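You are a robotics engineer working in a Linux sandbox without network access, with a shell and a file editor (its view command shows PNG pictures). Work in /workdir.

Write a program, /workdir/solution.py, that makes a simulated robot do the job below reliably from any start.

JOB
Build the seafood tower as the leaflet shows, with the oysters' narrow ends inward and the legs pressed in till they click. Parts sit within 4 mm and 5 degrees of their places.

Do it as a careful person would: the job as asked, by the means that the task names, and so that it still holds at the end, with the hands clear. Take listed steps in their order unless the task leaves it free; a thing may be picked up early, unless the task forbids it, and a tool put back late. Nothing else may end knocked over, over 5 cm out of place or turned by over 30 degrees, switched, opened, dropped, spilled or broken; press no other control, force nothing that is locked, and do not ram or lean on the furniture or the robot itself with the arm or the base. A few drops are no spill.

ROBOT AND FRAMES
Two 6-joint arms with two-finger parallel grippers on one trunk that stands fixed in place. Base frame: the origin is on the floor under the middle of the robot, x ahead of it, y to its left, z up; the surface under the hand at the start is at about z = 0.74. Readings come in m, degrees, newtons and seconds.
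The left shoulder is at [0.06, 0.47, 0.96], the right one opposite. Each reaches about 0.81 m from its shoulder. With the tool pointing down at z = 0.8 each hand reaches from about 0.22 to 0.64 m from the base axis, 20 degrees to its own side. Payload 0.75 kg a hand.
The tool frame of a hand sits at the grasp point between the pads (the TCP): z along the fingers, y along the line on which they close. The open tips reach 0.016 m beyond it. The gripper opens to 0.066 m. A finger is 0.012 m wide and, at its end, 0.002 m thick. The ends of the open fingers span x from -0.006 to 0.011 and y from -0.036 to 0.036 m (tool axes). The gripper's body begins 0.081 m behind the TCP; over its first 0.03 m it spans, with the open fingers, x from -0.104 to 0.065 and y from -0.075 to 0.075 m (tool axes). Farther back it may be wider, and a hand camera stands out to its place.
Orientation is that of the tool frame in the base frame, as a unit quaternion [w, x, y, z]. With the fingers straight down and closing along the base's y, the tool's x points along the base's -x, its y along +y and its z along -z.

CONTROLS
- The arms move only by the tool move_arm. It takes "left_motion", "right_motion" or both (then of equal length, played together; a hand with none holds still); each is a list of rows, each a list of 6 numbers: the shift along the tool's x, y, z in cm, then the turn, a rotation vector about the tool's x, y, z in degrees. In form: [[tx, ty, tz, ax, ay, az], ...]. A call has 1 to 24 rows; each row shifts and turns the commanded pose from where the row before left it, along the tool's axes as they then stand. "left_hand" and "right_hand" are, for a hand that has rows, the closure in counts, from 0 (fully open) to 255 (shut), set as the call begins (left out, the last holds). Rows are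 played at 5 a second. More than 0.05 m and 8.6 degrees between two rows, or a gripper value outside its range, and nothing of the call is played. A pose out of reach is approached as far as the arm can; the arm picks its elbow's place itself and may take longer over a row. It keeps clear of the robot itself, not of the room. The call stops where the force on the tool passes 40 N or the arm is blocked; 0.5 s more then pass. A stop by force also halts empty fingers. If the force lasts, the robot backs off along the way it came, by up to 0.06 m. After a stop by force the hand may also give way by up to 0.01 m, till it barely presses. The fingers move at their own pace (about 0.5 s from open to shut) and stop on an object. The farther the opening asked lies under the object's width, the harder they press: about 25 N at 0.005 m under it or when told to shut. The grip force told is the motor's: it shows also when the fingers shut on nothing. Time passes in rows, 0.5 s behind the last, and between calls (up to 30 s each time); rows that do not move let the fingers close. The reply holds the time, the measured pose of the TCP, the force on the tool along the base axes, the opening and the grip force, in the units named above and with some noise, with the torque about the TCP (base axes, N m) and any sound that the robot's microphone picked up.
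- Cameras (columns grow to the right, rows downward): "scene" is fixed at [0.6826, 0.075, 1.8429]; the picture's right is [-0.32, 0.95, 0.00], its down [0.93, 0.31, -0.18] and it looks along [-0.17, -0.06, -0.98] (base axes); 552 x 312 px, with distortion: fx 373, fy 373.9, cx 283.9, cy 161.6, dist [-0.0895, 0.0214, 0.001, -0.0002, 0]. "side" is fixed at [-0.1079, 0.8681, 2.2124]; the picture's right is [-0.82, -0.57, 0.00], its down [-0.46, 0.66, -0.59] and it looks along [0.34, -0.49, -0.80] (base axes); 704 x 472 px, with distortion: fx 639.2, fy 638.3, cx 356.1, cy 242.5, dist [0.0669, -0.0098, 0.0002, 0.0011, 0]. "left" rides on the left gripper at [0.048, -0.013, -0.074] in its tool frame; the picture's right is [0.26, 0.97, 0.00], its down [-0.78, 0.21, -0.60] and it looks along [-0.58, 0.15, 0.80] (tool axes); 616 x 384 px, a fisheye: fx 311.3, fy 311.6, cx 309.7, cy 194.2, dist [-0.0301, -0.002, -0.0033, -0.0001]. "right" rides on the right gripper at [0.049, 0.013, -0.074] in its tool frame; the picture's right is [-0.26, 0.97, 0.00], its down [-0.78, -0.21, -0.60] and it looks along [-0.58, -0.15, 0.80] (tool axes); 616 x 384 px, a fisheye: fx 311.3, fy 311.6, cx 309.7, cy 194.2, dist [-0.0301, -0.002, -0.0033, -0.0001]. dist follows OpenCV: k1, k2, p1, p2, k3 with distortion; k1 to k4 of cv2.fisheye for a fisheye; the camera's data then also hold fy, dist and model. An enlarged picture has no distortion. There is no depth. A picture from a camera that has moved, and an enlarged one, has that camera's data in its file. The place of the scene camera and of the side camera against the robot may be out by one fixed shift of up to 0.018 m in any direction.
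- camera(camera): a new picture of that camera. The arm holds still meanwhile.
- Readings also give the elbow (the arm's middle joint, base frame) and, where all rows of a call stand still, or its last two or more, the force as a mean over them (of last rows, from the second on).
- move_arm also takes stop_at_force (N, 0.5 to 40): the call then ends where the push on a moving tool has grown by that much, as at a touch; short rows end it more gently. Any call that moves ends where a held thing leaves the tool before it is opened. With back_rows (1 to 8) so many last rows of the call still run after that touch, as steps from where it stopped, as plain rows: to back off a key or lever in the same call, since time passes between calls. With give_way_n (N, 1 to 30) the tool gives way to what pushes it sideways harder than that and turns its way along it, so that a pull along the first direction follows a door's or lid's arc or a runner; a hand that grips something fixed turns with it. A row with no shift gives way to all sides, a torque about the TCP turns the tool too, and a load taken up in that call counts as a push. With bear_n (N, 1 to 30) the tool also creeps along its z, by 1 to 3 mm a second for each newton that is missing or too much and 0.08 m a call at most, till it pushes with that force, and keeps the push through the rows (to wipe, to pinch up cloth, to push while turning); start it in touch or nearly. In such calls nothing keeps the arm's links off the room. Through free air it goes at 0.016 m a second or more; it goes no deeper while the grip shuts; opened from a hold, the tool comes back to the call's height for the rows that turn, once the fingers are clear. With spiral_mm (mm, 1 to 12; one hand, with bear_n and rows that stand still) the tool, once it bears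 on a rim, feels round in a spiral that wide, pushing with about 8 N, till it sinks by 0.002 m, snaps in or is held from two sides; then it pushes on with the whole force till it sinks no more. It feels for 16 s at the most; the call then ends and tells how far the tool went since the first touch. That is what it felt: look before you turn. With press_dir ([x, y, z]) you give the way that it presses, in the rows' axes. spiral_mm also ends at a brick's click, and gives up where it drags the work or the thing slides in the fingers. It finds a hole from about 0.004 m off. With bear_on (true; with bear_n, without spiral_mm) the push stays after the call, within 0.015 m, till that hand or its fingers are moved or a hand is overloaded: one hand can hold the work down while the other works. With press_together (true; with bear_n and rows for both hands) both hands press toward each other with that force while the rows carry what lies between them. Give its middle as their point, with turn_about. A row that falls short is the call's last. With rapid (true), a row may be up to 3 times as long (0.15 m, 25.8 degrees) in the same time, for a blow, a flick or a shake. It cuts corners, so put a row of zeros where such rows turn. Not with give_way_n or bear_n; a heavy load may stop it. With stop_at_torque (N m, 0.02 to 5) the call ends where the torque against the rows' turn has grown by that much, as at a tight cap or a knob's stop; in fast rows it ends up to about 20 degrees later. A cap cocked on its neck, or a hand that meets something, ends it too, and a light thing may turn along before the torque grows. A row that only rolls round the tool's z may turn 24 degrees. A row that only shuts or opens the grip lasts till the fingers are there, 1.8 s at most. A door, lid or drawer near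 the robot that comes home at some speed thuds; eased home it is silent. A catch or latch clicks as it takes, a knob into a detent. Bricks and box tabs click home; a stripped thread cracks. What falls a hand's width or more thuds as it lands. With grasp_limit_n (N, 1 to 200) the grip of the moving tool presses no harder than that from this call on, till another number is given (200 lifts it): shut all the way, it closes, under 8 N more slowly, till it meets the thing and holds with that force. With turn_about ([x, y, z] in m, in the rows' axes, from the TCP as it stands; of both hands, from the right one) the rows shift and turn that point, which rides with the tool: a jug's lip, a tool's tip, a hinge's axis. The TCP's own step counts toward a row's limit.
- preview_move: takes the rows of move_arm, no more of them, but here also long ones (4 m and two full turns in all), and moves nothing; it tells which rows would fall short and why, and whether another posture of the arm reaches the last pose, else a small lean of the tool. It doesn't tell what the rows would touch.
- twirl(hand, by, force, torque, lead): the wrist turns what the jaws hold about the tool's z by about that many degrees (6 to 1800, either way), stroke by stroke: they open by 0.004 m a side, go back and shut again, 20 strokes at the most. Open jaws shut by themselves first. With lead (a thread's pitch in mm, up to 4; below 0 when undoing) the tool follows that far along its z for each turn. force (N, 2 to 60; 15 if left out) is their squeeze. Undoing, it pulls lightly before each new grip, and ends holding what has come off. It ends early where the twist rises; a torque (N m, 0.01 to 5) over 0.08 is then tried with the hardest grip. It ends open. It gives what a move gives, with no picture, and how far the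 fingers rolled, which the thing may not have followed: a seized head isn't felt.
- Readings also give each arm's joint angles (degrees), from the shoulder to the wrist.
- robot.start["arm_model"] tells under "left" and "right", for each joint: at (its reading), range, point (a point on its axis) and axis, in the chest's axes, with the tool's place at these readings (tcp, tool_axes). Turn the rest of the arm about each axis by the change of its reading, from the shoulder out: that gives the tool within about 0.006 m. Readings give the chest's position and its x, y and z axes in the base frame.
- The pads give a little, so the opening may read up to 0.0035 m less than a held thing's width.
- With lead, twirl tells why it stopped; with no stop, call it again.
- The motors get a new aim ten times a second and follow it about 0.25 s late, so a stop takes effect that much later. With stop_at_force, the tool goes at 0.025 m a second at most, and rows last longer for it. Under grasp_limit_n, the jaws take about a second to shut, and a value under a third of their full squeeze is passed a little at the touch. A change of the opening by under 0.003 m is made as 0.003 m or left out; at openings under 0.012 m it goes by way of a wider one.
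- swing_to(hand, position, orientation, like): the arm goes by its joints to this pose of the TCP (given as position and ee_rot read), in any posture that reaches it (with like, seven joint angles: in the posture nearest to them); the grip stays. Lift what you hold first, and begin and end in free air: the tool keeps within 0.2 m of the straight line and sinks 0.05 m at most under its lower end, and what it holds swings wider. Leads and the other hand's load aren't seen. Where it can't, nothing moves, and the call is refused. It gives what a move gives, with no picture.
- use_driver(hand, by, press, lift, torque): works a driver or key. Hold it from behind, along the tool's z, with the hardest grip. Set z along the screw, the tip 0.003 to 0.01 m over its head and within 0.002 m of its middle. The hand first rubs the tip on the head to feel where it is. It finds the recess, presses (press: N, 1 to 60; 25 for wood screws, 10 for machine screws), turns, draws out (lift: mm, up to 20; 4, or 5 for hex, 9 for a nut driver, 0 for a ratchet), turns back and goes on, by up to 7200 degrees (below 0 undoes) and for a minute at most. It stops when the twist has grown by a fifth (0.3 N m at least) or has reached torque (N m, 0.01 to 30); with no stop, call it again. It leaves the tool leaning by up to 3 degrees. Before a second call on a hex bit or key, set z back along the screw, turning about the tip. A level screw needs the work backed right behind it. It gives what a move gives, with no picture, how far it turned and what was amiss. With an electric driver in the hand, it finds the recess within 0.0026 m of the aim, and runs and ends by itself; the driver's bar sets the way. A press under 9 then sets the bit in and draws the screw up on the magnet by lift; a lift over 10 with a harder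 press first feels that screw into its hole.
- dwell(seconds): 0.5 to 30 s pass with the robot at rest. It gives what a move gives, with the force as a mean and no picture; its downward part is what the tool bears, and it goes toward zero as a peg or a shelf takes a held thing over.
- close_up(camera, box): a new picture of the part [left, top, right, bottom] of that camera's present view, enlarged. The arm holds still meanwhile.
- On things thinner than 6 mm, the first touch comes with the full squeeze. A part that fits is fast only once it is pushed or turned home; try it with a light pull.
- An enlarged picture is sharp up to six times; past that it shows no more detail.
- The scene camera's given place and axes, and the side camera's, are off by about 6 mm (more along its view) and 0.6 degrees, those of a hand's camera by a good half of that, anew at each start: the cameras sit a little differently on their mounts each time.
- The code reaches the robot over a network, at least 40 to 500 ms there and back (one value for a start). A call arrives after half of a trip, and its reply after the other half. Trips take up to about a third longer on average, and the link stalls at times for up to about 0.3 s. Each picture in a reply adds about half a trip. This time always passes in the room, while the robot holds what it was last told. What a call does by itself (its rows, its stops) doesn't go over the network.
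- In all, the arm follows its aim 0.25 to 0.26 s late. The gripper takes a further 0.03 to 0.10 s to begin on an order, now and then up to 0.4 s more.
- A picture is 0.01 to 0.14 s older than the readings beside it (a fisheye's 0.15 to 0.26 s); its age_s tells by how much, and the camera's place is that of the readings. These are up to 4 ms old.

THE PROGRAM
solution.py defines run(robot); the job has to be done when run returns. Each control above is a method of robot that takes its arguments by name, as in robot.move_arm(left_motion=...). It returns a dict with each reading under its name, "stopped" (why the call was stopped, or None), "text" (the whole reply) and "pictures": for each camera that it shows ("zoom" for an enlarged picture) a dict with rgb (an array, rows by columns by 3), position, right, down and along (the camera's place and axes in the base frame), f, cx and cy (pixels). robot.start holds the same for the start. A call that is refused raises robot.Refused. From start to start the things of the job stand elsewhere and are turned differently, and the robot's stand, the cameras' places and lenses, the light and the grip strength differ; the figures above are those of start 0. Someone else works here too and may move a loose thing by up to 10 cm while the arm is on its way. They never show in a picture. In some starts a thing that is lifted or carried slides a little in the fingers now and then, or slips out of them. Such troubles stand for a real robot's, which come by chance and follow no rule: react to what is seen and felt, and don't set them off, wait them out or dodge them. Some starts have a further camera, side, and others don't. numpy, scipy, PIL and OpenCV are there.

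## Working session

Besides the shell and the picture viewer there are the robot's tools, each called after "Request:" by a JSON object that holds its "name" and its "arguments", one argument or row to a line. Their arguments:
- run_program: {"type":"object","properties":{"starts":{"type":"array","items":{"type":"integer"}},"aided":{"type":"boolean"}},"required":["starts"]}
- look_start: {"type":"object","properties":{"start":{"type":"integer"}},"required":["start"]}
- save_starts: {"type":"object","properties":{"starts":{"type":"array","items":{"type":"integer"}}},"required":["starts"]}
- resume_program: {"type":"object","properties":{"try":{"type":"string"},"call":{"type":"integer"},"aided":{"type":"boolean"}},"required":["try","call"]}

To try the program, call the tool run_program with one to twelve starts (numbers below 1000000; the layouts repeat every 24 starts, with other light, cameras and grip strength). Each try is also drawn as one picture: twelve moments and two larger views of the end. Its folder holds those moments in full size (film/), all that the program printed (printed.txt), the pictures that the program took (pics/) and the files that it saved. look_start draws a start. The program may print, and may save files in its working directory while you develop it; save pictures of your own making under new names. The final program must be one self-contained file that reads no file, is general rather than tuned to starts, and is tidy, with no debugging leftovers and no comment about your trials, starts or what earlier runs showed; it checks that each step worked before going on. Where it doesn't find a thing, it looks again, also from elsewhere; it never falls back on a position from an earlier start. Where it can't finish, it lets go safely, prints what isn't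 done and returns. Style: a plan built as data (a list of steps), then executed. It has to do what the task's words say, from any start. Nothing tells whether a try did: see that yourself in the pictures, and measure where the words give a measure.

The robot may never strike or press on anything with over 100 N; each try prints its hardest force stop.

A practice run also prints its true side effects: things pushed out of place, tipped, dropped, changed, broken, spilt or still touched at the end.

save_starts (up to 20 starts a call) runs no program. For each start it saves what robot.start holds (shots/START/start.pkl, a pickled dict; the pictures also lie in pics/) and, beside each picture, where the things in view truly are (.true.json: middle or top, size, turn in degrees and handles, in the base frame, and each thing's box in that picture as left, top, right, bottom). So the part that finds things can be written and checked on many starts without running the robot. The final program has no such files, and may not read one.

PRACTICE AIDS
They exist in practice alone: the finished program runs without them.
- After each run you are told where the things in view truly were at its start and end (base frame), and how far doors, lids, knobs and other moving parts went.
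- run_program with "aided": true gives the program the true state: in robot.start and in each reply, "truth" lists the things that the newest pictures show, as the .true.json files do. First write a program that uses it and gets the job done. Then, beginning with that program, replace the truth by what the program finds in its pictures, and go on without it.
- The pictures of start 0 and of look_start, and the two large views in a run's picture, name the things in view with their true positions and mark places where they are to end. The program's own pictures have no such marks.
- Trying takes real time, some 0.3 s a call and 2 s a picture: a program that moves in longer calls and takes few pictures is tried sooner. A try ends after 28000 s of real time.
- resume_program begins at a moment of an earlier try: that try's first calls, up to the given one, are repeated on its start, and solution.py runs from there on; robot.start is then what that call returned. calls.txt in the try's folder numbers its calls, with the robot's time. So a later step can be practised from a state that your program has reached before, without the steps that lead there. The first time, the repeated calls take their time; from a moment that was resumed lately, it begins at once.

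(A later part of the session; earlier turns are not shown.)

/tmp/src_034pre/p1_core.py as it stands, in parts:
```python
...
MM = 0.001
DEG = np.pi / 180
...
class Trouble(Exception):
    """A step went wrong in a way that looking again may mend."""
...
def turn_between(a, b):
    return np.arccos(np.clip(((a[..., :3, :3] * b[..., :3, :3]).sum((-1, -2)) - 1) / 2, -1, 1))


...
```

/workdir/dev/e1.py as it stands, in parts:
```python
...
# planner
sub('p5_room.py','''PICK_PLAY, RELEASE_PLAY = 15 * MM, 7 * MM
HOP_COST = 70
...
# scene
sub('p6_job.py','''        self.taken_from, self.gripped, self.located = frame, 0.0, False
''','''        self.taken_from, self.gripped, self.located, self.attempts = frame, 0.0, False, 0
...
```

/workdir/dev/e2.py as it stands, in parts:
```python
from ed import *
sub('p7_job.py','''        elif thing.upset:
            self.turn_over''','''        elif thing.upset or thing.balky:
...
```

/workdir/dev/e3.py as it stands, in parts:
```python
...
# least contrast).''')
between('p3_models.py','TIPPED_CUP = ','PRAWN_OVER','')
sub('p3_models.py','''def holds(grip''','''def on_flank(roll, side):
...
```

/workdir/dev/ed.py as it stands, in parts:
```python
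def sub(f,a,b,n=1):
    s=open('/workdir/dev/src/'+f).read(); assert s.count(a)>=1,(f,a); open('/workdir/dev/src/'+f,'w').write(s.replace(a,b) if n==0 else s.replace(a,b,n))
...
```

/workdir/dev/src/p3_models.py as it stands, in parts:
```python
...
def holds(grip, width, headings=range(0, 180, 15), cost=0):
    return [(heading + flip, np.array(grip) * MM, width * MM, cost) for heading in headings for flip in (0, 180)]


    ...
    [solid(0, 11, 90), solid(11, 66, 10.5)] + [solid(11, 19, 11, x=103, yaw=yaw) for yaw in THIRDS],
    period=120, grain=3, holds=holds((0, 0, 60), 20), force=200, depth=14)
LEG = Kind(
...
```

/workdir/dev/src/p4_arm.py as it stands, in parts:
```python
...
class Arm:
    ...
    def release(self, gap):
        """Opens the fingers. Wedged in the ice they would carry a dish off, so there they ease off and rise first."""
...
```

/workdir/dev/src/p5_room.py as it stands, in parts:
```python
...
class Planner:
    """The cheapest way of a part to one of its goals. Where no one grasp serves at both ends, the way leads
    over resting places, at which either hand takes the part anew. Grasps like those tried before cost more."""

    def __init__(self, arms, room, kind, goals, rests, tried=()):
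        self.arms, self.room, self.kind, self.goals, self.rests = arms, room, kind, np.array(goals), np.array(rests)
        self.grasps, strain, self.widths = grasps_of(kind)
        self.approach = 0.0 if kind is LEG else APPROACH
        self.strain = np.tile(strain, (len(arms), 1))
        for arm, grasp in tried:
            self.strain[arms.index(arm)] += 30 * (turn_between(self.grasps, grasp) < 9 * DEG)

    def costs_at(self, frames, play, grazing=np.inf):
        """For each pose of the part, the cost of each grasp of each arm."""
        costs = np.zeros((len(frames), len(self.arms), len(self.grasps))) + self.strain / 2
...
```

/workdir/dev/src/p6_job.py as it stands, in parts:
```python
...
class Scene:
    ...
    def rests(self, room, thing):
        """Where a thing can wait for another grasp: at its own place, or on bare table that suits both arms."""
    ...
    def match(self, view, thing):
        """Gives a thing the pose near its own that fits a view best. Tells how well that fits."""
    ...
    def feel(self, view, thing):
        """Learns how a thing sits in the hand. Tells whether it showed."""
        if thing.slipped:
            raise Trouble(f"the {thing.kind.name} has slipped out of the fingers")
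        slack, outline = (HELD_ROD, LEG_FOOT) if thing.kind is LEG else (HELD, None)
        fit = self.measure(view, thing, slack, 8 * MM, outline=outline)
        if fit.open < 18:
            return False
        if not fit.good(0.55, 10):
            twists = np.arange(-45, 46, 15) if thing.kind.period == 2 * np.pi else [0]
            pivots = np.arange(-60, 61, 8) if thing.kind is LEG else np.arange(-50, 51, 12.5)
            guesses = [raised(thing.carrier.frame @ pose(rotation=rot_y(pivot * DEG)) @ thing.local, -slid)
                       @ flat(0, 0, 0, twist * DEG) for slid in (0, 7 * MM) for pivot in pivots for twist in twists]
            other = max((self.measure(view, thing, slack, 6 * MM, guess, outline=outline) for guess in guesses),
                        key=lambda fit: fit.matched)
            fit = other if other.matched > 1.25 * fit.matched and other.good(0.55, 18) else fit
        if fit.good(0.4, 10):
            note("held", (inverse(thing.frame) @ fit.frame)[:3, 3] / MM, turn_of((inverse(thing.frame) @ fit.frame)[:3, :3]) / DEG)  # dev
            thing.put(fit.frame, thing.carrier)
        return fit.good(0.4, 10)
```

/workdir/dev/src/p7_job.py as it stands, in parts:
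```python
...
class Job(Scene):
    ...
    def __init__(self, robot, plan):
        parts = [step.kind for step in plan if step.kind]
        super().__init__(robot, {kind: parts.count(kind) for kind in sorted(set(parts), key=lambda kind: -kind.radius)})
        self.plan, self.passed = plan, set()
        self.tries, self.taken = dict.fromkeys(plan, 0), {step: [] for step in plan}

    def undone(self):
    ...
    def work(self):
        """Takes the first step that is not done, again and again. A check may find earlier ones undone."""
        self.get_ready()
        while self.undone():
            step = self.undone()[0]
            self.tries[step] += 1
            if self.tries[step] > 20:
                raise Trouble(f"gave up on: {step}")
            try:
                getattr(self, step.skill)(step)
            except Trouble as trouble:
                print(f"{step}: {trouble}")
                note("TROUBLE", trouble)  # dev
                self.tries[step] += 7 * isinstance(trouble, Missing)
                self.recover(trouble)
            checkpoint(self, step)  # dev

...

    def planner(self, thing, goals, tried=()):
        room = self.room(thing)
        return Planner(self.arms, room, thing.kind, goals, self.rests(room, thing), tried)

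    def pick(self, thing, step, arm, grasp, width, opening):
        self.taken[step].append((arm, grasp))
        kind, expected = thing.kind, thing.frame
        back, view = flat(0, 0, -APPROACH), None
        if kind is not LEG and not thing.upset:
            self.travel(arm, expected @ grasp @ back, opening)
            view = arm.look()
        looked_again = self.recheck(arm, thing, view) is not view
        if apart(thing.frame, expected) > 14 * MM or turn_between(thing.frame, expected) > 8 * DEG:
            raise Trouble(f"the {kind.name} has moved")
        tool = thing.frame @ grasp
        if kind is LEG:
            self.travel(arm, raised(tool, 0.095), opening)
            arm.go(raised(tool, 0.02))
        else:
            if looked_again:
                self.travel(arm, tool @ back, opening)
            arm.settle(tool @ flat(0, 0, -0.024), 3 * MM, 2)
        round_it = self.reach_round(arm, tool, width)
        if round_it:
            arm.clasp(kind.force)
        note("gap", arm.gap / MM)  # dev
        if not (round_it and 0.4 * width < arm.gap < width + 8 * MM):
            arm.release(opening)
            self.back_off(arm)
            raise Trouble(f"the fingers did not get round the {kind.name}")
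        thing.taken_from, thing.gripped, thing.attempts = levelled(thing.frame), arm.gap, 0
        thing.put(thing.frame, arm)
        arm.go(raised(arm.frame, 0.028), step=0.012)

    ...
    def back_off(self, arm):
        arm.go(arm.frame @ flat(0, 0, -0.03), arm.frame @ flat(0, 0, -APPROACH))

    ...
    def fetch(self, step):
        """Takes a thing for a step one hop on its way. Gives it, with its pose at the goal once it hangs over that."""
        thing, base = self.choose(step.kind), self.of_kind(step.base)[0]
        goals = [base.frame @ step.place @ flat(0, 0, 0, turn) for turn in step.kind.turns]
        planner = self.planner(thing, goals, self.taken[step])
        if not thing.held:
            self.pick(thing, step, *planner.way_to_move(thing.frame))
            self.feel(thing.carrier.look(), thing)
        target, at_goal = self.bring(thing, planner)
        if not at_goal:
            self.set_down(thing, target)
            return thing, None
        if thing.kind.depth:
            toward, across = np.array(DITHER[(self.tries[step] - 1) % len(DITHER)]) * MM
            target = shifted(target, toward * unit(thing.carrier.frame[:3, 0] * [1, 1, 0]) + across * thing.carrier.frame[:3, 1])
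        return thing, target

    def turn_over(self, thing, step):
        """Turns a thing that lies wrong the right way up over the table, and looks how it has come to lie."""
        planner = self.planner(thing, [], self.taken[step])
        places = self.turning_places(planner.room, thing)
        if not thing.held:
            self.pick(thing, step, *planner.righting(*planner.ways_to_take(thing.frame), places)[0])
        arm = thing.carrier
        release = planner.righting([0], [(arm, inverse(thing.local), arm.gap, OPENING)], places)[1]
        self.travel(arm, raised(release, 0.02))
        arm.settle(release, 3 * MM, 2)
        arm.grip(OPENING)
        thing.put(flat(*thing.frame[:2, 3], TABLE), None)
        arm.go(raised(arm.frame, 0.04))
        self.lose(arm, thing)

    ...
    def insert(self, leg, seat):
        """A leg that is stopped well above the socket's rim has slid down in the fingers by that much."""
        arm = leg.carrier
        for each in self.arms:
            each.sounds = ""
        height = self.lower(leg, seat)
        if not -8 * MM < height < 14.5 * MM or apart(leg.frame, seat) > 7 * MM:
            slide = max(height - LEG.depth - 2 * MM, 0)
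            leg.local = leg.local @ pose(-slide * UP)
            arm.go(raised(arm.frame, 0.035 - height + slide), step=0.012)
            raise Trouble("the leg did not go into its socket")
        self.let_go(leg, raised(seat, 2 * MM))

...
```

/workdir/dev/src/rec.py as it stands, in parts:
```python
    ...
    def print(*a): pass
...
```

```bash
cd /workdir/runs; python - <<'E'
import glob,re,collections,numpy as np
S=collections.defaultdict(list)
for f in sorted(glob.glob('02[5-9]_*/notes.txt')+glob.glob('03*/notes.txt')):
    L=open(f).read().split('\n'); plan=None
    for i,l in enumerate(L):
        m=re.match(r'\d+ plan (right )?(.*?) (left|right) (-?\d+) (.*)',l)
        if m:
            r=m.group(5).split()
            w=float(r[0]) if m.group(1) else float(r[1])
            plan=(m.group(2),w)
        m=re.match(r'\d+ gap ([\d.]+)',l)
        if m and plan:
            nxt=' '.join(L[i+1:i+14]); nxt=nxt.split('STATE')[0]
            S[plan].append((float(m.group(1)),'TROUBLE' in nxt,f.split('/')[0]))
for k in sorted(S):
    g=np.array([x[0] for x in S[k] if not x[1]]); b=[x[0] for x in S[k] if x[1]]
    print(k,len(g),np.round(np.percentile(g,[0,5,50,95,99,100]),1) if len(g) else '', 'bad',np.round(sorted(b),1).tolist()[:24])
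E
```

```text
('leg', 0.0) 44 [13.6 13.7 13.8 14.1 14.1 14.1] bad [14.0]
('leg', 1.0) 14 [13.6 13.6 13.8 14.  14.1 14.1] bad []
('leg', 2.5) 16 [13.6 13.6 13.8 14.  14.  14. ] bad []
('leg', 2.63) 1 [13.8 13.8 13.8 13.8 13.8 13.8] bad []
('leg', 4.5) 12 [13.7 13.7 13.9 14.  14.  14. ] bad []
('leg', 7.0) 9 [13.7 13.7 13.8 14.  14.  14. ] bad []
('leg', 10.0) 3 [13.6 13.6 13.7 13.8 13.8 13.8] bad []
('leg', 13.5) 1 [13.7 13.7 13.7 13.7 13.7 13.7] bad []
('leg', 14.0) 67 [13.5 13.5 13.8 14.1 14.1 14.1] bad [13.3, 13.9]
('leg', 15.44) 1 [13.5 13.5 13.5 13.5 13.5 13.5] bad []
('leg', 17.5) 1 [14. 14. 14. 14. 14. 14.] bad []
('leg', 19.69) 2 [13.4 13.4 13.6 13.7 13.7 13.7] bad []
('lemon half', -65.0) 1 [42.8 42.8 42.8 42.8 42.8 42.8] bad []
('lemon half', 0.0) 42 [42.8 43.  43.8 44.3 44.5 44.5] bad []
('lemon half', 0.03) 1 [44.1 44.1 44.1 44.1 44.1 44.1] bad []
('lemon half', 0.08) 1 [43.7 43.7 43.7 43.7 43.7 43.7] bad []
('lemon half', 0.24) 1 [43.5 43.5 43.5 43.5 43.5 43.5] bad []
('lemon half', 1.0) 6 [42.6 42.9 44.  44.2 44.2 44.2] bad []
('lemon half', 1.25) 1 [41.6 41.6 41.6 41.6 41.6 41.6] bad []
('lemon half', 1.28) 1 [44.6 44.6 44.6 44.6 44.6 44.6] bad []
('lemon half', 1.3) 1 [43. 43. 43. 43. 43. 43.] bad []
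('lemon half', 1.32) 1 [44.8 44.8 44.8 44.8 44.8 44.8] bad []
('lemon half', 1.64) 1 [43.7 43.7 43.7 43.7 43.7 43.7] bad []
('lemon half', 1.91) 1 [44.7 44.7 44.7 44.7 44.7 44.7] bad []
('lemon half', 1.97) 1 [43.8 43.8 43.8 43.8 43.8 43.8] bad []
('lemon half', 2.05) 1 [44.1 44.1 44.1 44.1 44.1 44.1] bad []
('lemon half', 2.18) 1 [43.5 43.5 43.5 43.5 43.5 43.5] bad []
('lemon half', 2.5) 9 [42.6 42.8 44.1 44.6 44.7 44.7] bad []
('lemon half', 2.77) 1 [44.4 44.4 44.4 44.4 44.4 44.4] bad []
('lemon half', 2.93) 1 [44.4 44.4 44.4 44.4 44.4 44.4] bad []
('lemon half', 2.99) 1 [43.5 43.5 43.5 43.5 43.5 43.5] bad []
('lemon half', 3.13) 2 [44.1 44.1 44.3 44.5 44.5 44.5] bad []
('lemon half', 3.23) 1 [44.5 44.5 44.5 44.5 44.5 44.5] bad []
('lemon half', 3.72) 1 [43.8 43.8 43.8 43.8 43.8 43.8] bad []
('lemon half', 3.81) 1 [42.8 42.8 42.8 42.8 42.8 42.8] bad []
('lemon half', 4.39) 1 [44. 44. 44. 44. 44. 44.] bad []
('lemon half', 4.5) 3 [44.  44.  44.1 44.2 44.2 44.2] bad []
('lemon half', 6.67) 1 [44.1 44.1 44.1 44.1 44.1 44.1] bad []
('lemon half', 7.0) 6 [44.  44.  44.2 44.5 44.5 44.5] bad []
('lemon half', 10.0) 13 [43.2 43.2 43.9 44.6 44.7 44.7] bad []
('lemon half', 13.5) 8 [43.  43.2 43.8 44.4 44.5 44.5] bad [44.5]
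('lemon half', 19.69) 2 [43.7 43.7 44.  44.2 44.2 44.2] bad []
('lemon half', 46.0) 74 [42.4 43.2 44.1 44.5 44.8 44.8] bad [43.7]
('mussel', 0.0) 27 [24.1 24.4 24.8 25.6 27.8 28.6] bad [25.2]
('mussel', 0.77) 1 [24.5 24.5 24.5 24.5 24.5 24.5] bad []
('mussel', 1.0) 3 [25.  25.  25.2 25.5 25.5 25.5] bad []
('mussel', 2.17) 1 [24. 24. 24. 24. 24. 24.] bad []
('mussel', 2.5) 3 [24.8 24.8 25.  25.2 25.2 25.2] bad [24.4]
('mussel', 2.63) 1 [24.4 24.4 24.4 24.4 24.4 24.4] bad []
('mussel', 3.06) 1 [24.2 24.2 24.2 24.2 24.2 24.2] bad []
('mussel', 3.84) 1 [25.2 25.2 25.2 25.2 25.2 25.2] bad []
('mussel', 4.5) 6 [24.4 24.4 24.8 25.7 25.7 25.7] bad []
('mussel', 4.53) 0  bad [24.9]
('mussel', 4.6) 1 [24.6 24.6 24.6 24.6 24.6 24.6] bad []
('mussel', 4.65) 1 [24.8 24.8 24.8 24.8 24.8 24.8] bad []
('mussel', 5.56) 1 [23.9 23.9 23.9 23.9 23.9 23.9] bad []
('mussel', 6.0) 1 [25.2 25.2 25.2 25.2 25.2 25.2] bad [29.6]
('mussel', 6.39) 1 [25.2 25.2 25.2 25.2 25.2 25.2] bad []
('mussel', 7.0) 5 [24.8 24.8 25.  25.4 25.4 25.4] bad [24.8]
('mussel', 7.63) 1 [25.2 25.2 25.2 25.2 25.2 25.2] bad []
('mussel', 8.5) 1 [29.1 29.1 29.1 29.1 29.1 29.1] bad []
('mussel', 8.61) 1 [25.5 25.5 25.5 25.5 25.5 25.5] bad []
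('mussel', 8.91) 1 [25.2 25.2 25.2 25.2 25.2 25.2] bad []
('mussel', 8.97) 1 [24.3 24.3 24.3 24.3 24.3 24.3] bad []
('mussel', 9.09) 1 [25.2 25.2 25.2 25.2 25.2 25.2] bad []
('mussel', 9.19) 1 [25.5 25.5 25.5 25.5 25.5 25.5] bad []
('mussel', 9.27) 1 [25.4 25.4 25.4 25.4 25.4 25.4] bad []
('mussel', 9.33) 1 [25.6 25.6 25.6 25.6 25.6 25.6] bad []
('mussel', 9.38) 1 [25.2 25.2 25.2 25.2 25.2 25.2] bad []
('mussel', 9.76) 1 [24.8 24.8 24.8 24.8 24.8 24.8] bad []
('mussel', 9.84) 1 [25.5 25.5 25.5 25.5 25.5 25.5] bad []
('mussel', 10.0) 5 [25.2 25.2 25.8 25.8 25.8 25.8] bad []
('mussel', 10.14) 1 [24.4 24.4 24.4 24.4 24.4 24.4] bad []
('mussel', 10.38) 1 [25.4 25.4 25.4 25.4 25.4 25.4] bad []
('mussel', 10.63) 0  bad [29.7]
('mussel', 10.68) 1 [25. 25. 25. 25. 25. 25.] bad []
('mussel', 11.51) 1 [28.6 28.6 28.6 28.6 28.6 28.6] bad []
('mussel', 11.55) 1 [25.2 25.2 25.2 25.2 25.2 25.2] bad []
('mussel', 12.37) 1 [25.8 25.8 25.8 25.8 25.8 25.8] bad []
('mussel', 12.48) 1 [25.5 25.5 25.5 25.5 25.5 25.5] bad []
('mussel', 12.63) 0  bad [25.2]
('mussel', 12.77) 1 [25.2 25.2 25.2 25.2 25.2 25.2] bad []
('mussel', 12.78) 0  bad [24.9]
('mussel', 13.0) 1 [25. 25. 25. 25. 25. 25.] bad []
('mussel', 13.28) 0  bad [24.6]
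('mussel', 13.39) 1 [25.9 25.9 25.9 25.9 25.9 25.9] bad []
('mussel', 13.42) 0  bad [25.8]
('mussel', 13.5) 1 [25.9 25.9 25.9 25.9 25.9 25.9] bad [25.9, 25.9, 26.0, 28.8]
('mussel', 13.62) 1 [25.8 25.8 25.8 25.8 25.8 25.8] bad []
('mussel', 13.65) 1 [25.2 25.2 25.2 25.2 25.2 25.2] bad []
('mussel', 13.88) 1 [25.3 25.3 25.3 25.3 25.3 25.3] bad []
('mussel', 14.66) 1 [25.5 25.5 25.5 25.5 25.5 25.5] bad []
('mussel', 15.33) 1 [25.7 25.7 25.7 25.7 25.7 25.7] bad []
('mussel', 15.44) 3 [25.4 25.4 25.8 26.  26.  26. ] bad [25.2, 25.8]
('mussel', 16.96) 1 [25.8 25.8 25.8 25.8 25.8 25.8] bad []
('mussel', 17.24) 1 [25. 25. 25. 25. 25. 25.] bad []
('mussel', 17.5) 1 [25.9 25.9 25.9 25.9 25.9 25.9] bad []
('mussel', 17.88) 1 [25.6 25.6 25.6 25.6 25.6 25.6] bad []
('mussel', 18.14) 0  bad [25.7]
('mussel', 18.75) 1 [25.5 25.5 25.5 25.5 25.5 25.5] bad []
('mussel', 18.99) 1 [25.2 25.2 25.2 25.2 25.2 25.2] bad []
('mussel', 19.38) 1 [25.2 25.2 25.2 25.2 25.2 25.2] bad []
('mussel', 19.46) 1 [25.5 25.5 25.5 25.5 25.5 25.5] bad []
('mussel', 19.62) 1 [25.5 25.5 25.5 25.5 25.5 25.5] bad []
('mussel', 19.82) 1 [25.8 25.8 25.8 25.8 25.8 25.8] bad []
('mussel', 19.88) 1 [25.5 25.5 25.5 25.5 25.5 25.5] bad []
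('mussel', 20.46) 0  bad [25.4]
('mussel', 20.72) 0  bad [25.8]
('mussel', 21.51) 0  bad [25.1]
('mussel', 22.0) 2 [25.6 25.6 25.6 25.6 25.6 25.6] bad []
('mussel', 22.55) 1 [25.3 25.3 25.3 25.3 25.3 25.3] bad []
('mussel', 22.7) 1 [25.8 25.8 25.8 25.8 25.8 25.8] bad []
('mussel', 22.79) 1 [25.4 25.4 25.4 25.4 25.4 25.4] bad []
('mussel', 22.89) 1 [25.8 25.8 25.8 25.8 25.8 25.8] bad []
('mussel', 23.24) 0  bad [25.1]
('mussel', 24.01) 0  bad [25.6]
('mussel', 25.23) 1 [31.5 31.5 31.5 31.5 31.5 31.5] bad [25.0]
('mussel', 25.26) 1 [25.3 25.3 25.3 25.3 25.3 25.3] bad []
('mussel', 25.69) 0  bad [25.7]
('mussel', 25.89) 0  bad [25.4]
('mussel', 26.22) 0  bad [25.5]
('mussel', 26.59) 1 [26. 26. 26. 26. 26. 26.] bad []
('mussel', 26.65) 1 [25.8 25.8 25.8 25.8 25.8 25.8] bad []
('mussel', 26.74) 1 [25.7 25.7 25.7 25.7 25.7 25.7] bad []
('mussel', 26.88) 1 [25.3 25.3 25.3 25.3 25.3 25.3] bad []
('mussel', 27.0) 49 [24.2 24.4 25.3 25.8 26.2 26.6] bad [24.2, 24.4, 24.5, 24.8, 25.0, 25.1, 25.2, 25.3, 25.3, 25.3, 25.4, 25.4, 25.5, 25.5, 25.5, 25.6, 25.6, 25.6, 25.6, 25.7, 25.7, 25.7, 25.8, 25.8]
('mussel', 28.0) 1 [25.6 25.6 25.6 25.6 25.6 25.6] bad []
('mussel', 28.52) 1 [25.6 25.6 25.6 25.6 25.6 25.6] bad []
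('mussel', 28.63) 1 [25.8 25.8 25.8 25.8 25.8 25.8] bad []
('mussel', 29.38) 1 [25.6 25.6 25.6 25.6 25.6 25.6] bad []
('mussel', 29.85) 1 [25.6 25.6 25.6 25.6 25.6 25.6] bad []
('mussel', 31.75) 1 [25.8 25.8 25.8 25.8 25.8 25.8] bad []
('mussel', 32.08) 1 [25.9 25.9 25.9 25.9 25.9 25.9] bad []
('mussel', 32.45) 1 [25.8 25.8 25.8 25.8 25.8 25.8] bad []
('mussel', 32.71) 1 [25.8 25.8 25.8 25.8 25.8 25.8] bad []
('mussel', 33.07) 1 [25.9 25.9 25.9 25.9 25.9 25.9] bad []
('mussel', 33.33) 1 [25.4 25.4 25.4 25.4 25.4 25.4] bad []
('mussel', 33.49) 1 [25. 25. 25. 25. 25. 25.] bad []
('mussel', 33.52) 1 [25.2 25.2 25.2 25.2 25.2 25.2] bad []
('mussel', 33.77) 1 [25.5 25.5 25.5 25.5 25.5 25.5] bad []
('mussel', 33.99) 0  bad [25.4]
('mussel', 35.26) 1 [25.8 25.8 25.8 25.8 25.8 25.8] bad []
('mussel', 35.72) 1 [25.8 25.8 25.8 25.8 25.8 25.8] bad []
('mussel', 35.73) 1 [25.8 25.8 25.8 25.8 25.8 25.8] bad []
('mussel', 35.99) 0  bad [25.6]
('mussel', 36.0) 2 [28.3 28.3 28.4 28.4 28.4 28.4] bad [28.9]
('mussel', 36.02) 1 [25.7 25.7 25.7 25.7 25.7 25.7] bad []
('mussel', 36.38) 1 [25.8 25.8 25.8 25.8 25.8 25.8] bad []
('mussel', 37.0) 1 [25.8 25.8 25.8 25.8 25.8 25.8] bad []
('mussel', 37.46) 1 [25.8 25.8 25.8 25.8 25.8 25.8] bad []
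('mussel', 38.01) 1 [25.1 25.1 25.1 25.1 25.1 25.1] bad []
('mussel', 38.58) 0  bad [25.8]
('mussel', 41.61) 0  bad [25.8]
('mussel', 41.9) 1 [25.8 25.8 25.8 25.8 25.8 25.8] bad []
('mussel', 44.5) 1 [29.6 29.6 29.6 29.6 29.6 29.6] bad []
('mussel', 47.42) 1 [25.2 25.2 25.2 25.2 25.2 25.2] bad []
('mussel', 48.0) 2 [23.5 23.8 26.5 29.2 29.4 29.5] bad []
('mussel', 49.43) 0  bad [26.2]
('mussel', 55.0) 2 [53.5 53.6 54.  54.4 54.5 54.5] bad [0.0, 51.4]
('mussel', 60.0) 5 [ 8.  17.2 54.2 54.4 54.4 54.4] bad []
('mussel', 65.0) 1 [54.2 54.2 54.2 54.2 54.2 54.2] bad []
('mussel', 74.69) 1 [29. 29. 29. 29. 29. 29.] bad []
('mussel', 75.0) 1 [25. 25. 25. 25. 25. 25.] bad []
('mussel', 79.93) 0  bad [51.2]
('mussel', 80.0) 1 [25.6 25.6 25.6 25.6 25.6 25.6] bad []
('mussel', 81.29) 1 [53.5 53.5 53.5 53.5 53.5 53.5] bad []
('mussel', 82.01) 0  bad [27.2]
('mussel', 83.12) 1 [50.8 50.8 50.8 50.8 50.8 50.8] bad []
('mussel', 84.06) 1 [53.2 53.2 53.2 53.2 53.2 53.2] bad []
('mussel', 85.0) 1 [25.8 25.8 25.8 25.8 25.8 25.8] bad []
('mussel', 89.31) 1 [50.9 50.9 50.9 50.9 50.9 50.9] bad []
('mussel', 90.0) 5 [25.7 25.7 25.8 26.  26.  26. ] bad []
('mussel', 94.53) 1 [51.4 51.4 51.4 51.4 51.4 51.4] bad []
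('mussel', 95.0) 1 [25.6 25.6 25.6 25.6 25.6 25.6] bad []
('mussel', 100.0) 1 [25.9 25.9 25.9 25.9 25.9 25.9] bad []
('mussel', 108.19) 1 [28.5 28.5 28.5 28.5 28.5 28.5] bad []
('mussel', 108.55) 1 [28.2 28.2 28.2 28.2 28.2 28.2] bad []
('mussel leaning', 33.0) 1 [23.2 23.2 23.2 23.2 23.2 23.2] bad [18.5]
('mussel on its side', -45.0) 0  bad [0.0, 0.0, 0.0, 0.0, 0.0]
('mussel on its side', -40.0) 0  bad [0.0]
('mussel on its side', -15.0) 0  bad [0.0]
('mussel on its side', 25.0) 0  bad [0.0]
('mussel on its side', 42.0) 3 [17.8 17.9 18.9 21.2 21.4 21.5] bad [0.0, 0.0, 0.0, 0.0, 0.0, 0.0, 0.0, 0.0, 19.4]
('mussel on its side', 50.0) 0  bad [0.0, 0.3]
('mussel on its side', 53.0) 7 [46.4 47.8 52.4 54.7 54.9 54.9] bad [0.0, 10.8, 12.2, 37.0, 46.7, 50.7]
('mussel on its side', 55.0) 1 [53.1 53.1 53.1 53.1 53.1 53.1] bad [0.0, 0.0, 0.0, 0.0, 0.0, 0.0, 0.0, 0.0, 0.0, 0.0, 0.0, 1.0]
('mussel on its side', 60.0) 1 [51. 51. 51. 51. 51. 51.] bad [0.0]
('mussel upside down', 26.0) 10 [17.6 20.4 24.8 26.5 26.8 26.9] bad []
('mussel upside down', 43.0) 1 [22.6 22.6 22.6 22.6 22.6 22.6] bad []
('mussel upside down', 53.0) 0  bad [0.0, 0.0, 0.0, 0.9]
('mussel upside down', 75.0) 1 [24.4 24.4 24.4 24.4 24.4 24.4] bad []
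('mussel upside down', 85.0) 1 [51.2 51.2 51.2 51.2 51.2 51.2] bad [45.1]
('oyster', 0.0) 175 [40.9 41.  42.3 43.3 43.5 43.8] bad [0.0, 49.6, 50.0]
('oyster', 0.02) 1 [41.6 41.6 41.6 41.6 41.6 41.6] bad []
('oyster', 0.28) 1 [41.8 41.8 41.8 41.8 41.8 41.8] bad []
('oyster', 1.0) 20 [41.7 41.8 42.4 43.1 43.3 43.4] bad []
('oyster', 1.59) 1 [41.8 41.8 41.8 41.8 41.8 41.8] bad []
('oyster', 2.19) 1 [42.7 42.7 42.7 42.7 42.7 42.7] bad []
('oyster', 2.5) 12 [41.6 41.8 42.7 43.5 43.7 43.7] bad [43.3, 49.6]
('oyster', 2.55) 1 [43.3 43.3 43.3 43.3 43.3 43.3] bad []
('oyster', 2.56) 1 [44.8 44.8 44.8 44.8 44.8 44.8] bad []
('oyster', 2.6) 1 [41. 41. 41. 41. 41. 41.] bad []
('oyster', 2.85) 1 [42.9 42.9 42.9 42.9 42.9 42.9] bad []
('oyster', 2.92) 1 [42.6 42.6 42.6 42.6 42.6 42.6] bad []
('oyster', 3.02) 1 [42.3 42.3 42.3 42.3 42.3 42.3] bad []
('oyster', 3.07) 1 [42.8 42.8 42.8 42.8 42.8 42.8] bad []
('oyster', 3.69) 1 [42.8 42.8 42.8 42.8 42.8 42.8] bad []
('oyster', 4.25) 1 [41.7 41.7 41.7 41.7 41.7 41.7] bad []
('oyster', 4.32) 1 [43.5 43.5 43.5 43.5 43.5 43.5] bad []
('oyster', 4.47) 1 [41.7 41.7 41.7 41.7 41.7 41.7] bad []
('oyster', 4.5) 11 [41.8 42.2 42.8 43.4 43.6 43.6] bad []
('oyster', 4.76) 1 [42.2 42.2 42.2 42.2 42.2 42.2] bad []
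('oyster', 5.55) 1 [42.6 42.6 42.6 42.6 42.6 42.6] bad []
('oyster', 5.56) 1 [43.5 43.5 43.5 43.5 43.5 43.5] bad []
('oyster', 5.57) 1 [42.2 42.2 42.2 42.2 42.2 42.2] bad []
('oyster', 5.59) 1 [43.5 43.5 43.5 43.5 43.5 43.5] bad []
('oyster', 5.87) 1 [43.5 43.5 43.5 43.5 43.5 43.5] bad []
('oyster', 5.92) 1 [42.3 42.3 42.3 42.3 42.3 42.3] bad []
('oyster', 6.0) 10 [41.7 41.7 42.5 45.8 47.3 47.7] bad [49.6]
('oyster', 6.19) 1 [43. 43. 43. 43. 43. 43.] bad []
('oyster', 6.21) 1 [43.4 43.4 43.4 43.4 43.4 43.4] bad []
('oyster', 6.61) 1 [43.8 43.8 43.8 43.8 43.8 43.8] bad []
('oyster', 7.0) 15 [41.8 41.9 42.9 43.6 43.7 43.7] bad [48.3, 48.8]
('oyster', 7.03) 1 [42.6 42.6 42.6 42.6 42.6 42.6] bad []
('oyster', 7.4) 1 [43.2 43.2 43.2 43.2 43.2 43.2] bad []
('oyster', 8.5) 3 [42.6 42.6 42.9 44.6 44.8 44.8] bad [47.8]
('oyster', 8.62) 1 [42.1 42.1 42.1 42.1 42.1 42.1] bad []
('oyster', 8.86) 0  bad [49.0]
('oyster', 8.98) 1 [43. 43. 43. 43. 43. 43.] bad []
('oyster', 9.16) 1 [43.3 43.3 43.3 43.3 43.3 43.3] bad []
('oyster', 9.78) 1 [41.4 41.4 41.4 41.4 41.4 41.4] bad []
('oyster', 10.0) 7 [43.2 43.2 43.7 43.9 43.9 43.9] bad []
('oyster', 10.38) 1 [43.1 43.1 43.1 43.1 43.1 43.1] bad []
('oyster', 11.97) 1 [43.4 43.4 43.4 43.4 43.4 43.4] bad []
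('oyster', 12.04) 1 [43.3 43.3 43.3 43.3 43.3 43.3] bad []
('oyster', 12.6) 1 [43. 43. 43. 43. 43. 43.] bad []
('oyster', 13.0) 2 [42.2 42.2 42.6 42.9 42.9 42.9] bad []
('oyster', 13.27) 1 [43.6 43.6 43.6 43.6 43.6 43.6] bad []
('oyster', 13.5) 2 [42.8 42.8 42.9 43.  43.  43. ] bad []
('oyster', 13.88) 2 [43.3 43.3 43.6 43.8 43.8 43.8] bad []
('oyster', 15.0) 1 [47.9 47.9 47.9 47.9 47.9 47.9] bad []
('oyster', 15.44) 1 [43.7 43.7 43.7 43.7 43.7 43.7] bad []
('oyster', 15.87) 0  bad [50.7]
('oyster', 16.38) 1 [43.7 43.7 43.7 43.7 43.7 43.7] bad []
('oyster', 16.92) 1 [43.2 43.2 43.2 43.2 43.2 43.2] bad []
('oyster', 17.06) 1 [43.5 43.5 43.5 43.5 43.5 43.5] bad []
('oyster', 17.09) 1 [42.3 42.3 42.3 42.3 42.3 42.3] bad []
('oyster', 17.5) 2 [43.7 43.7 43.7 43.7 43.7 43.7] bad [43.8]
('oyster', 18.29) 1 [44. 44. 44. 44. 44. 44.] bad []
('oyster', 18.63) 1 [43.5 43.5 43.5 43.5 43.5 43.5] bad []
('oyster', 19.13) 0  bad [49.3]
('oyster', 19.5) 1 [42.6 42.6 42.6 42.6 42.6 42.6] bad []
('oyster', 19.69) 1 [43.8 43.8 43.8 43.8 43.8 43.8] bad []
('oyster', 19.93) 1 [43.6 43.6 43.6 43.6 43.6 43.6] bad []
('oyster', 20.86) 1 [43.7 43.7 43.7 43.7 43.7 43.7] bad []
('oyster', 22.0) 6 [43.3 43.3 43.6 43.8 43.8 43.8] bad []
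('oyster', 22.08) 0  bad [49.6]
('oyster', 22.21) 1 [43.5 43.5 43.5 43.5 43.5 43.5] bad []
('oyster', 22.57) 1 [43.2 43.2 43.2 43.2 43.2 43.2] bad []
('oyster', 22.58) 1 [43.5 43.5 43.5 43.5 43.5 43.5] bad []
('oyster', 22.97) 1 [43.4 43.4 43.4 43.4 43.4 43.4] bad []
('oyster', 23.46) 1 [43.9 43.9 43.9 43.9 43.9 43.9] bad []
('oyster', 23.69) 1 [43.3 43.3 43.3 43.3 43.3 43.3] bad []
('oyster', 24.26) 1 [43.6 43.6 43.6 43.6 43.6 43.6] bad []
('oyster', 24.44) 1 [43.5 43.5 43.5 43.5 43.5 43.5] bad []
('oyster', 25.04) 0  bad [43.5]
('oyster', 26.09) 1 [43.7 43.7 43.7 43.7 43.7 43.7] bad []
('oyster', 27.0) 0  bad [0.0, 0.3]
('oyster', 27.16) 1 [43.7 43.7 43.7 43.7 43.7 43.7] bad []
('oyster', 27.74) 1 [43.4 43.4 43.4 43.4 43.4 43.4] bad []
('oyster', 30.0) 3 [43.2 43.2 43.2 43.3 43.3 43.3] bad []
('oyster', 30.09) 1 [43.5 43.5 43.5 43.5 43.5 43.5] bad []
('oyster', 30.36) 1 [43.2 43.2 43.2 43.2 43.2 43.2] bad []
('oyster', 30.44) 1 [43.9 43.9 43.9 43.9 43.9 43.9] bad []
('oyster', 30.48) 1 [43.2 43.2 43.2 43.2 43.2 43.2] bad []
('oyster', 31.0) 2 [43.3 43.3 43.4 43.6 43.6 43.6] bad [42.4, 49.6]
('oyster', 33.9) 1 [43.7 43.7 43.7 43.7 43.7 43.7] bad []
('oyster', 34.42) 1 [43.7 43.7 43.7 43.7 43.7 43.7] bad []
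('oyster', 35.06) 1 [43. 43. 43. 43. 43. 43.] bad []
('oyster', 35.55) 1 [43.3 43.3 43.3 43.3 43.3 43.3] bad []
('oyster', 36.09) 1 [43.8 43.8 43.8 43.8 43.8 43.8] bad []
('oyster', 42.38) 1 [43. 43. 43. 43. 43. 43.] bad []
('oyster', 43.5) 2 [43.2 43.2 43.6 43.9 43.9 43.9] bad []
('oyster', 44.8) 1 [43.3 43.3 43.3 43.3 43.3 43.3] bad []
('oyster', 45.0) 216 [41.2 42.1 42.9 43.7 43.9 47.9] bad [0.0, 0.0, 0.0, 0.0, 0.0, 0.0, 0.0, 0.0, 0.0, 0.0, 0.0, 0.0, 0.0, 0.0, 0.0, 0.0, 0.1, 20.6, 42.4, 42.7, 42.7, 42.8, 43.2]
('oyster', 48.6) 0  bad [0.0]
('oyster', 52.05) 1 [43.5 43.5 43.5 43.5 43.5 43.5] bad []
('oyster', 53.88) 1 [43.4 43.4 43.4 43.4 43.4 43.4] bad []
('oyster', 75.0) 3 [43.9 43.9 43.9 43.9 43.9 43.9] bad []
('oyster', 85.25) 0  bad [22.6]
('oyster', 126.39) 1 [43.7 43.7 43.7 43.7 43.7 43.7] bad []
('oyster', 128.5) 0  bad [0.0]
('prawn', 0.0) 52 [30.2 30.4 31.  31.4 31.5 31.5] bad [30.6, 30.9, 30.9, 30.9, 31.2, 31.2, 31.3, 31.4]
('prawn', 0.48) 1 [30.8 30.8 30.8 30.8 30.8 30.8] bad []
('prawn', 0.54) 1 [31.2 31.2 31.2 31.2 31.2 31.2] bad []
('prawn', 0.93) 1 [30.8 30.8 30.8 30.8 30.8 30.8] bad []
('prawn', 1.0) 10 [30.4 30.4 30.7 31.4 31.6 31.6] bad []
('prawn', 1.05) 1 [30.2 30.2 30.2 30.2 30.2 30.2] bad []
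('prawn', 1.1) 1 [31.5 31.5 31.5 31.5 31.5 31.5] bad []
('prawn', 1.28) 1 [31. 31. 31. 31. 31. 31.] bad []
('prawn', 1.46) 1 [31. 31. 31. 31. 31. 31.] bad []
('prawn', 1.59) 1 [31. 31. 31. 31. 31. 31.] bad []
('prawn', 1.84) 1 [31.3 31.3 31.3 31.3 31.3 31.3] bad []
('prawn', 1.9) 1 [31. 31. 31. 31. 31. 31.] bad []
('prawn', 2.1) 1 [30.7 30.7 30.7 30.7 30.7 30.7] bad []
('prawn', 2.47) 1 [31.5 31.5 31.5 31.5 31.5 31.5] bad []
('prawn', 2.5) 5 [30.5 30.5 31.3 31.8 31.8 31.8] bad [38.2]
('prawn', 2.55) 1 [31.5 31.5 31.5 31.5 31.5 31.5] bad []
('prawn', 2.6) 1 [30.4 30.4 30.4 30.4 30.4 30.4] bad []
('prawn', 2.69) 1 [31.2 31.2 31.2 31.2 31.2 31.2] bad []
('prawn', 2.75) 0  bad [31.3]
('prawn', 3.1) 1 [31.4 31.4 31.4 31.4 31.4 31.4] bad []
('prawn', 3.11) 1 [31.2 31.2 31.2 31.2 31.2 31.2] bad []
('prawn', 3.15) 1 [31.4 31.4 31.4 31.4 31.4 31.4] bad []
('prawn', 3.7) 1 [30.9 30.9 30.9 30.9 30.9 30.9] bad []
('prawn', 3.77) 0  bad [31.6, 32.0]
('prawn', 4.0) 1 [31. 31. 31. 31. 31. 31.] bad []
('prawn', 4.09) 1 [31.2 31.2 31.2 31.2 31.2 31.2] bad []
('prawn', 4.22) 1 [31.6 31.6 31.6 31.6 31.6 31.6] bad []
('prawn', 4.5) 1 [31.6 31.6 31.6 31.6 31.6 31.6] bad [31.2]
('prawn', 4.93) 2 [30.4 30.4 30.8 31.1 31.1 31.1] bad []
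('prawn', 5.26) 1 [31. 31. 31. 31. 31. 31.] bad []
('prawn', 5.41) 1 [30.4 30.4 30.4 30.4 30.4 30.4] bad []
('prawn', 6.0) 2 [31.  31.  31.  31.1 31.1 31.1] bad []
('prawn', 6.19) 1 [31.2 31.2 31.2 31.2 31.2 31.2] bad []
('prawn', 6.41) 1 [30.2 30.2 30.2 30.2 30.2 30.2] bad []
('prawn', 6.49) 1 [31.2 31.2 31.2 31.2 31.2 31.2] bad []
('prawn', 6.71) 1 [30.4 30.4 30.4 30.4 30.4 30.4] bad []
('prawn', 6.88) 1 [32.1 32.1 32.1 32.1 32.1 32.1] bad []
('prawn', 6.98) 1 [30.8 30.8 30.8 30.8 30.8 30.8] bad []
('prawn', 7.0) 1 [31.5 31.5 31.5 31.5 31.5 31.5] bad []
('prawn', 7.21) 1 [31.7 31.7 31.7 31.7 31.7 31.7] bad []
('prawn', 7.34) 1 [30.7 30.7 30.7 30.7 30.7 30.7] bad []
('prawn', 7.59) 1 [30.8 30.8 30.8 30.8 30.8 30.8] bad []
('prawn', 7.61) 1 [30.6 30.6 30.6 30.6 30.6 30.6] bad []
('prawn', 7.88) 1 [31.3 31.3 31.3 31.3 31.3 31.3] bad []
('prawn', 8.23) 1 [31.3 31.3 31.3 31.3 31.3 31.3] bad []
('prawn', 8.42) 1 [30.4 30.4 30.4 30.4 30.4 30.4] bad []
('prawn', 8.5) 1 [30.8 30.8 30.8 30.8 30.8 30.8] bad []
('prawn', 8.55) 1 [30.8 30.8 30.8 30.8 30.8 30.8] bad []
('prawn', 8.78) 1 [30.7 30.7 30.7 30.7 30.7 30.7] bad []
('prawn', 9.9) 1 [30.8 30.8 30.8 30.8 30.8 30.8] bad []
('prawn', 10.0) 3 [29.9 29.9 30.2 31.6 31.8 31.8] bad []
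('prawn', 10.53) 1 [31. 31. 31. 31. 31. 31.] bad []
('prawn', 10.75) 1 [30.6 30.6 30.6 30.6 30.6 30.6] bad []
('prawn', 12.34) 1 [31. 31. 31. 31. 31. 31.] bad []
('prawn', 13.5) 3 [29.3 29.3 29.4 32.1 32.3 32.4] bad []
('prawn', 15.44) 0  bad [29.5]
('prawn', 16.02) 1 [30.3 30.3 30.3 30.3 30.3 30.3] bad []
('prawn', 16.38) 1 [31.1 31.1 31.1 31.1 31.1 31.1] bad []
('prawn', 16.61) 1 [30.1 30.1 30.1 30.1 30.1 30.1] bad []
('prawn', 16.96) 1 [30.4 30.4 30.4 30.4 30.4 30.4] bad []
('prawn', 17.05) 1 [30.3 30.3 30.3 30.3 30.3 30.3] bad []
('prawn', 17.5) 2 [31.4 31.4 31.8 32.1 32.1 32.1] bad []
('prawn', 19.06) 0  bad [30.4]
('prawn', 19.69) 4 [29.2 29.3 30.  30.3 30.3 30.3] bad [30.2, 30.4]
('prawn', 19.76) 1 [29.6 29.6 29.6 29.6 29.6 29.6] bad []
('prawn', 20.61) 0  bad [29.9]
('prawn', 20.88) 1 [29.7 29.7 29.7 29.7 29.7 29.7] bad []
('prawn', 20.9) 1 [29.6 29.6 29.6 29.6 29.6 29.6] bad []
('prawn', 21.28) 1 [29.5 29.5 29.5 29.5 29.5 29.5] bad []
('prawn', 22.0) 2 [29.6 29.6 29.6 29.6 29.6 29.6] bad []
('prawn', 22.05) 1 [31.2 31.2 31.2 31.2 31.2 31.2] bad []
('prawn', 24.44) 4 [29.3 29.4 30.  30.  30.  30. ] bad []
('prawn', 26.53) 1 [31.5 31.5 31.5 31.5 31.5 31.5] bad []
('prawn', 27.42) 1 [29.5 29.5 29.5 29.5 29.5 29.5] bad []
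('prawn', 31.38) 1 [30.4 30.4 30.4 30.4 30.4 30.4] bad []
('prawn', 32.0) 103 [28.8 29.8 30.9 31.7 31.9 32. ] bad [0.0, 25.2, 29.6, 29.6, 30.0, 30.0, 30.0, 30.4, 30.4, 30.5, 30.6, 30.7, 30.8, 30.8, 30.8, 30.9, 31.0, 31.0, 31.0, 31.0, 31.0, 31.0, 31.1, 31.2]
('prawn', 32.18) 1 [30.9 30.9 30.9 30.9 30.9 30.9] bad []
('prawn', 37.1) 0  bad [47.0]
('prawn', 38.0) 0  bad [46.2]
('prawn', 38.16) 0  bad [47.1]
('prawn', 38.38) 1 [30.6 30.6 30.6 30.6 30.6 30.6] bad []
('prawn', 44.0) 1 [39.7 39.7 39.7 39.7 39.7 39.7] bad [42.9]
('prawn', 75.0) 2 [31.3 31.3 31.5 31.7 31.7 31.7] bad []
('prawn upside down', 32.0) 2 [29.2 29.2 29.7 30.2 30.2 30.2] bad [28.8, 42.2]
('prawn upside down', 75.0) 2 [30.8 30.9 31.4 31.9 32.  32. ] bad []
('prawn upside down', 80.0) 1 [48.7 48.7 48.7 48.7 48.7 48.7] bad []
('prawn upside down', 85.0) 1 [29.3 29.3 29.3 29.3 29.3 29.3] bad []
('prawn upside down', 90.0) 1 [21. 21. 21. 21. 21. 21.] bad []
('prawn upside down', 95.0) 1 [49.8 49.8 49.8 49.8 49.8 49.8] bad []
('sauce pot', 0.0) 10 [46.  46.  46.2 46.3 46.3 46.3] bad []
('sauce pot', 1.0) 3 [46.4 46.4 46.5 46.7 46.7 46.7] bad []
('sauce pot', 1.56) 1 [46.2 46.2 46.2 46.2 46.2 46.2] bad []
('sauce pot', 1.6) 1 [46.4 46.4 46.4 46.4 46.4 46.4] bad []
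('sauce pot', 1.78) 1 [46.6 46.6 46.6 46.6 46.6 46.6] bad []
('sauce pot', 1.83) 1 [46.2 46.2 46.2 46.2 46.2 46.2] bad []
('sauce pot', 2.5) 1 [46.4 46.4 46.4 46.4 46.4 46.4] bad []
('sauce pot', 4.5) 3 [46.8 46.8 47.  47.1 47.1 47.1] bad []
('sauce pot', 4.77) 1 [46.4 46.4 46.4 46.4 46.4 46.4] bad []
('sauce pot', 5.01) 1 [46.8 46.8 46.8 46.8 46.8 46.8] bad []
('sauce pot', 5.1) 1 [46.4 46.4 46.4 46.4 46.4 46.4] bad []
('sauce pot', 5.26) 1 [46.4 46.4 46.4 46.4 46.4 46.4] bad []
('sauce pot', 5.33) 1 [46.2 46.2 46.2 46.2 46.2 46.2] bad []
('sauce pot', 5.64) 1 [46.6 46.6 46.6 46.6 46.6 46.6] bad []
('sauce pot', 5.8) 1 [46.4 46.4 46.4 46.4 46.4 46.4] bad []
('sauce pot', 5.88) 1 [46.8 46.8 46.8 46.8 46.8 46.8] bad []
('sauce pot', 5.93) 1 [46.8 46.8 46.8 46.8 46.8 46.8] bad []
('sauce pot', 6.33) 1 [46.4 46.4 46.4 46.4 46.4 46.4] bad []
('sauce pot', 6.57) 1 [46. 46. 46. 46. 46. 46.] bad []
('sauce pot', 6.59) 1 [46.4 46.4 46.4 46.4 46.4 46.4] bad []
('sauce pot', 7.62) 1 [45.6 45.6 45.6 45.6 45.6 45.6] bad []
('sauce pot', 7.67) 1 [45.8 45.8 45.8 45.8 45.8 45.8] bad []
('sauce pot', 8.77) 1 [46.5 46.5 46.5 46.5 46.5 46.5] bad []
('sauce pot', 50.0) 23 [45.8 46.  46.4 47.1 47.3 47.4] bad []
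('small dish', 0.0) 21 [21.1 21.1 21.2 21.5 21.5 21.5] bad [21.3, 21.3]
('small dish', 1.0) 4 [21.1 21.1 21.2 21.3 21.3 21.3] bad []
('small dish', 2.5) 2 [21.3 21.3 21.3 21.3 21.3 21.3] bad []
('small dish', 4.5) 1 [21.2 21.2 21.2 21.2 21.2 21.2] bad []
('small dish', 7.0) 3 [21.1 21.1 21.1 21.3 21.3 21.3] bad []
('small dish', 20.0) 19 [21.1 21.1 21.2 21.4 21.5 21.5] bad [21.1, 21.2, 21.3]
```

```bash
cd /workdir/dev; cat ed.py; python - <<'E'
from ed import *
sub('p7_job.py','if not -8 * MM < height < 14.5 * MM','if not -3 * MM < height < 14.5 * MM')
sub('p7_job.py','''        self.tries, self.taken = dict.fromkeys(plan, 0), {step: [] for step in plan}
''','''        self.tries = dict.fromkeys(plan, 0)
        self.taken, self.botched = ({step: [] for step in plan} for _ in range(2))
''')
sub('p7_job.py','''                self.tries[step] += 7 * isinstance(trouble, Missing)
''','''                self.tries[step] += 7 * isinstance(trouble, Missing)
                self.botched[step] += self.taken[step][-1:] * isinstance(trouble, Fumbled)
''')
sub('p7_job.py','''    def planner(self, thing, goals, tried=()):
        room = self.room(thing)
        return Planner(self.arms, room, thing.kind, goals, self.rests(room, thing), tried)
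''','''    def planner(self, thing, goals, step=None):
        room = self.room(thing)
        return Planner(self.arms, room, thing.kind, goals, self.rests(room, thing),
                       self.taken.get(step, []), self.botched.get(step, []))
''')
sub('p7_job.py','self.planner(thing, goals, self.taken[step])','self.planner(thing, goals, step)')
sub('p7_job.py','self.planner(thing, [], self.taken[step])','self.planner(thing, [], step)')
sub('p7_job.py','''        if not (round_it and 0.4 * width < arm.gap < width + 8 * MM):
            arm.release(opening)
            self.back_off(arm)
            raise Trouble(f"the fingers did not get round the {kind.name}")
''','''        excess = 2.5 if thing.upset else 1.5 if len(self.botched[step]) < 3 else 8
        if not (round_it and 0.4 * width < arm.gap < width + excess * MM):
            arm.release(opening)
            self.back_off(arm)
            raise Fumbled(f"the fingers did not get round the {kind.name} alone")
''')
sub('p7_job.py','''    def pick(self, thing, step, arm, grasp, width, opening):
''','''    def pick(self, thing, step, arm, grasp, width, opening):
        """Takes a thing up. Fingers that stay too wide apart may have caught a tray's rim as well."""
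''')
sub('p6_job.py','raise Trouble(f"the {thing.kind.name} has slipped out of the fingers")','raise Fumbled(f"the {thing.kind.name} has slipped out of the fingers")')
sub('p5_room.py','''    over resting places, at which either hand takes the part anew. Grasps like those tried before cost more."""

    def __init__(self, arms, room, kind, goals, rests, tried=()):''','''    over resting places, at which either hand takes the part anew. Grasps like those tried before cost more,
    and so do all that close along the same line as a botched one."""

    def __init__(self, arms, room, kind, goals, rests, tried, botched):''')
sub('p5_room.py','''            self.strain[arms.index(arm)] += 30 * (turn_between(self.grasps, grasp) < 9 * DEG)
''','''            self.strain[arms.index(arm)] += 30 * (turn_between(self.grasps, grasp) < 9 * DEG)
        for _, grasp in botched:
            self.strain += 45 * (np.abs(self.grasps[:, :3, 1] @ grasp[:3, 1]) > 0.9)
''')
sub('p3_models.py','holds=holds((0, 0, 60), 20)','holds=holds((0, 0, 60), 21)')
E
grep -n "class Trouble" -A16 src/p1_core.py; grep -n "raise Trouble(f\"the {self.hand} arm" -B3 src/p4_arm.py; grep -h "TROUBLE" ../runs/03[34]*/notes.txt | grep -i "left the tool\|stopped" | sed 's/^[0-9]* //' | cut -c1-150 | sort | uniq -c | sort -rn | head
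```

```text
def sub(f,a,b,n=1):
    s=open('/workdir/dev/src/'+f).read(); assert s.count(a)>=1,(f,a); open('/workdir/dev/src/'+f,'w').write(s.replace(a,b) if n==0 else s.replace(a,b,n))
def between(f,a,b,new):
    s=open('/workdir/dev/src/'+f).read(); i=s.index(a); j=s.index(b,i+1) if b else len(s); open('/workdir/dev/src/'+f,'w').write(s[:i]+new+s[j:])
17:class Trouble(Exception):
18-    """A step went wrong in a way that looking again may mend."""
19-
20-
21-class Missing(Trouble):
22-    """A part was looked for all over the table in vain."""
23-
24-
25-class Cramped(Trouble):
26-    """A move came too near the robot's own body."""
27-
28-
29-# ---------------------------------------------------------------- geometry
30-
31-def spin(vector):
32-    return cv2.Rodrigues(np.asarray(vector, float))[0]
33-
116-        self.parked = False
117-        if reply["stopped"]:
118-            self.command = self.angles
119:            raise Trouble(f"the {self.hand} arm {reply['stopped']}")
      7 TROUBLE the left arm stopped in row 6 (left hand): the held thing left the tool; the commanded pose is now the measured one
      4 TROUBLE the left arm stopped in row 8 (left hand): the held thing left the tool; the commanded pose is now the measured one
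      4 TROUBLE the left arm stopped in row 4 (left hand): the held thing left the tool; the commanded pose is now the measured one
      3 TROUBLE the left arm stopped in row 3 (left hand): the held thing left the tool; the commanded pose is now the measured one
      3 TROUBLE the left arm stopped in row 1 (left hand): the held thing left the tool; the commanded pose is now the measured one
      2 TROUBLE the right arm stopped in row 1 (right hand): the held thing left the tool; the commanded pose is now the measured one
      2 TROUBLE the left arm stopped in row 7 (left hand): the held thing left the tool; the commanded pose is now the measured one
      1 TROUBLE the right arm stopped in row 8 (right hand): the held thing left the tool; the commanded pose is now the measured one
      1 TROUBLE the right arm stopped in row 6 (right hand): the force on the tool passed its limit at 50 N (the readings are from after the stop); the comman
      1 TROUBLE the right arm stopped in row 6 (right hand): the force on the tool passed its limit at 46 N (the readings are from after the stop); the comman
```

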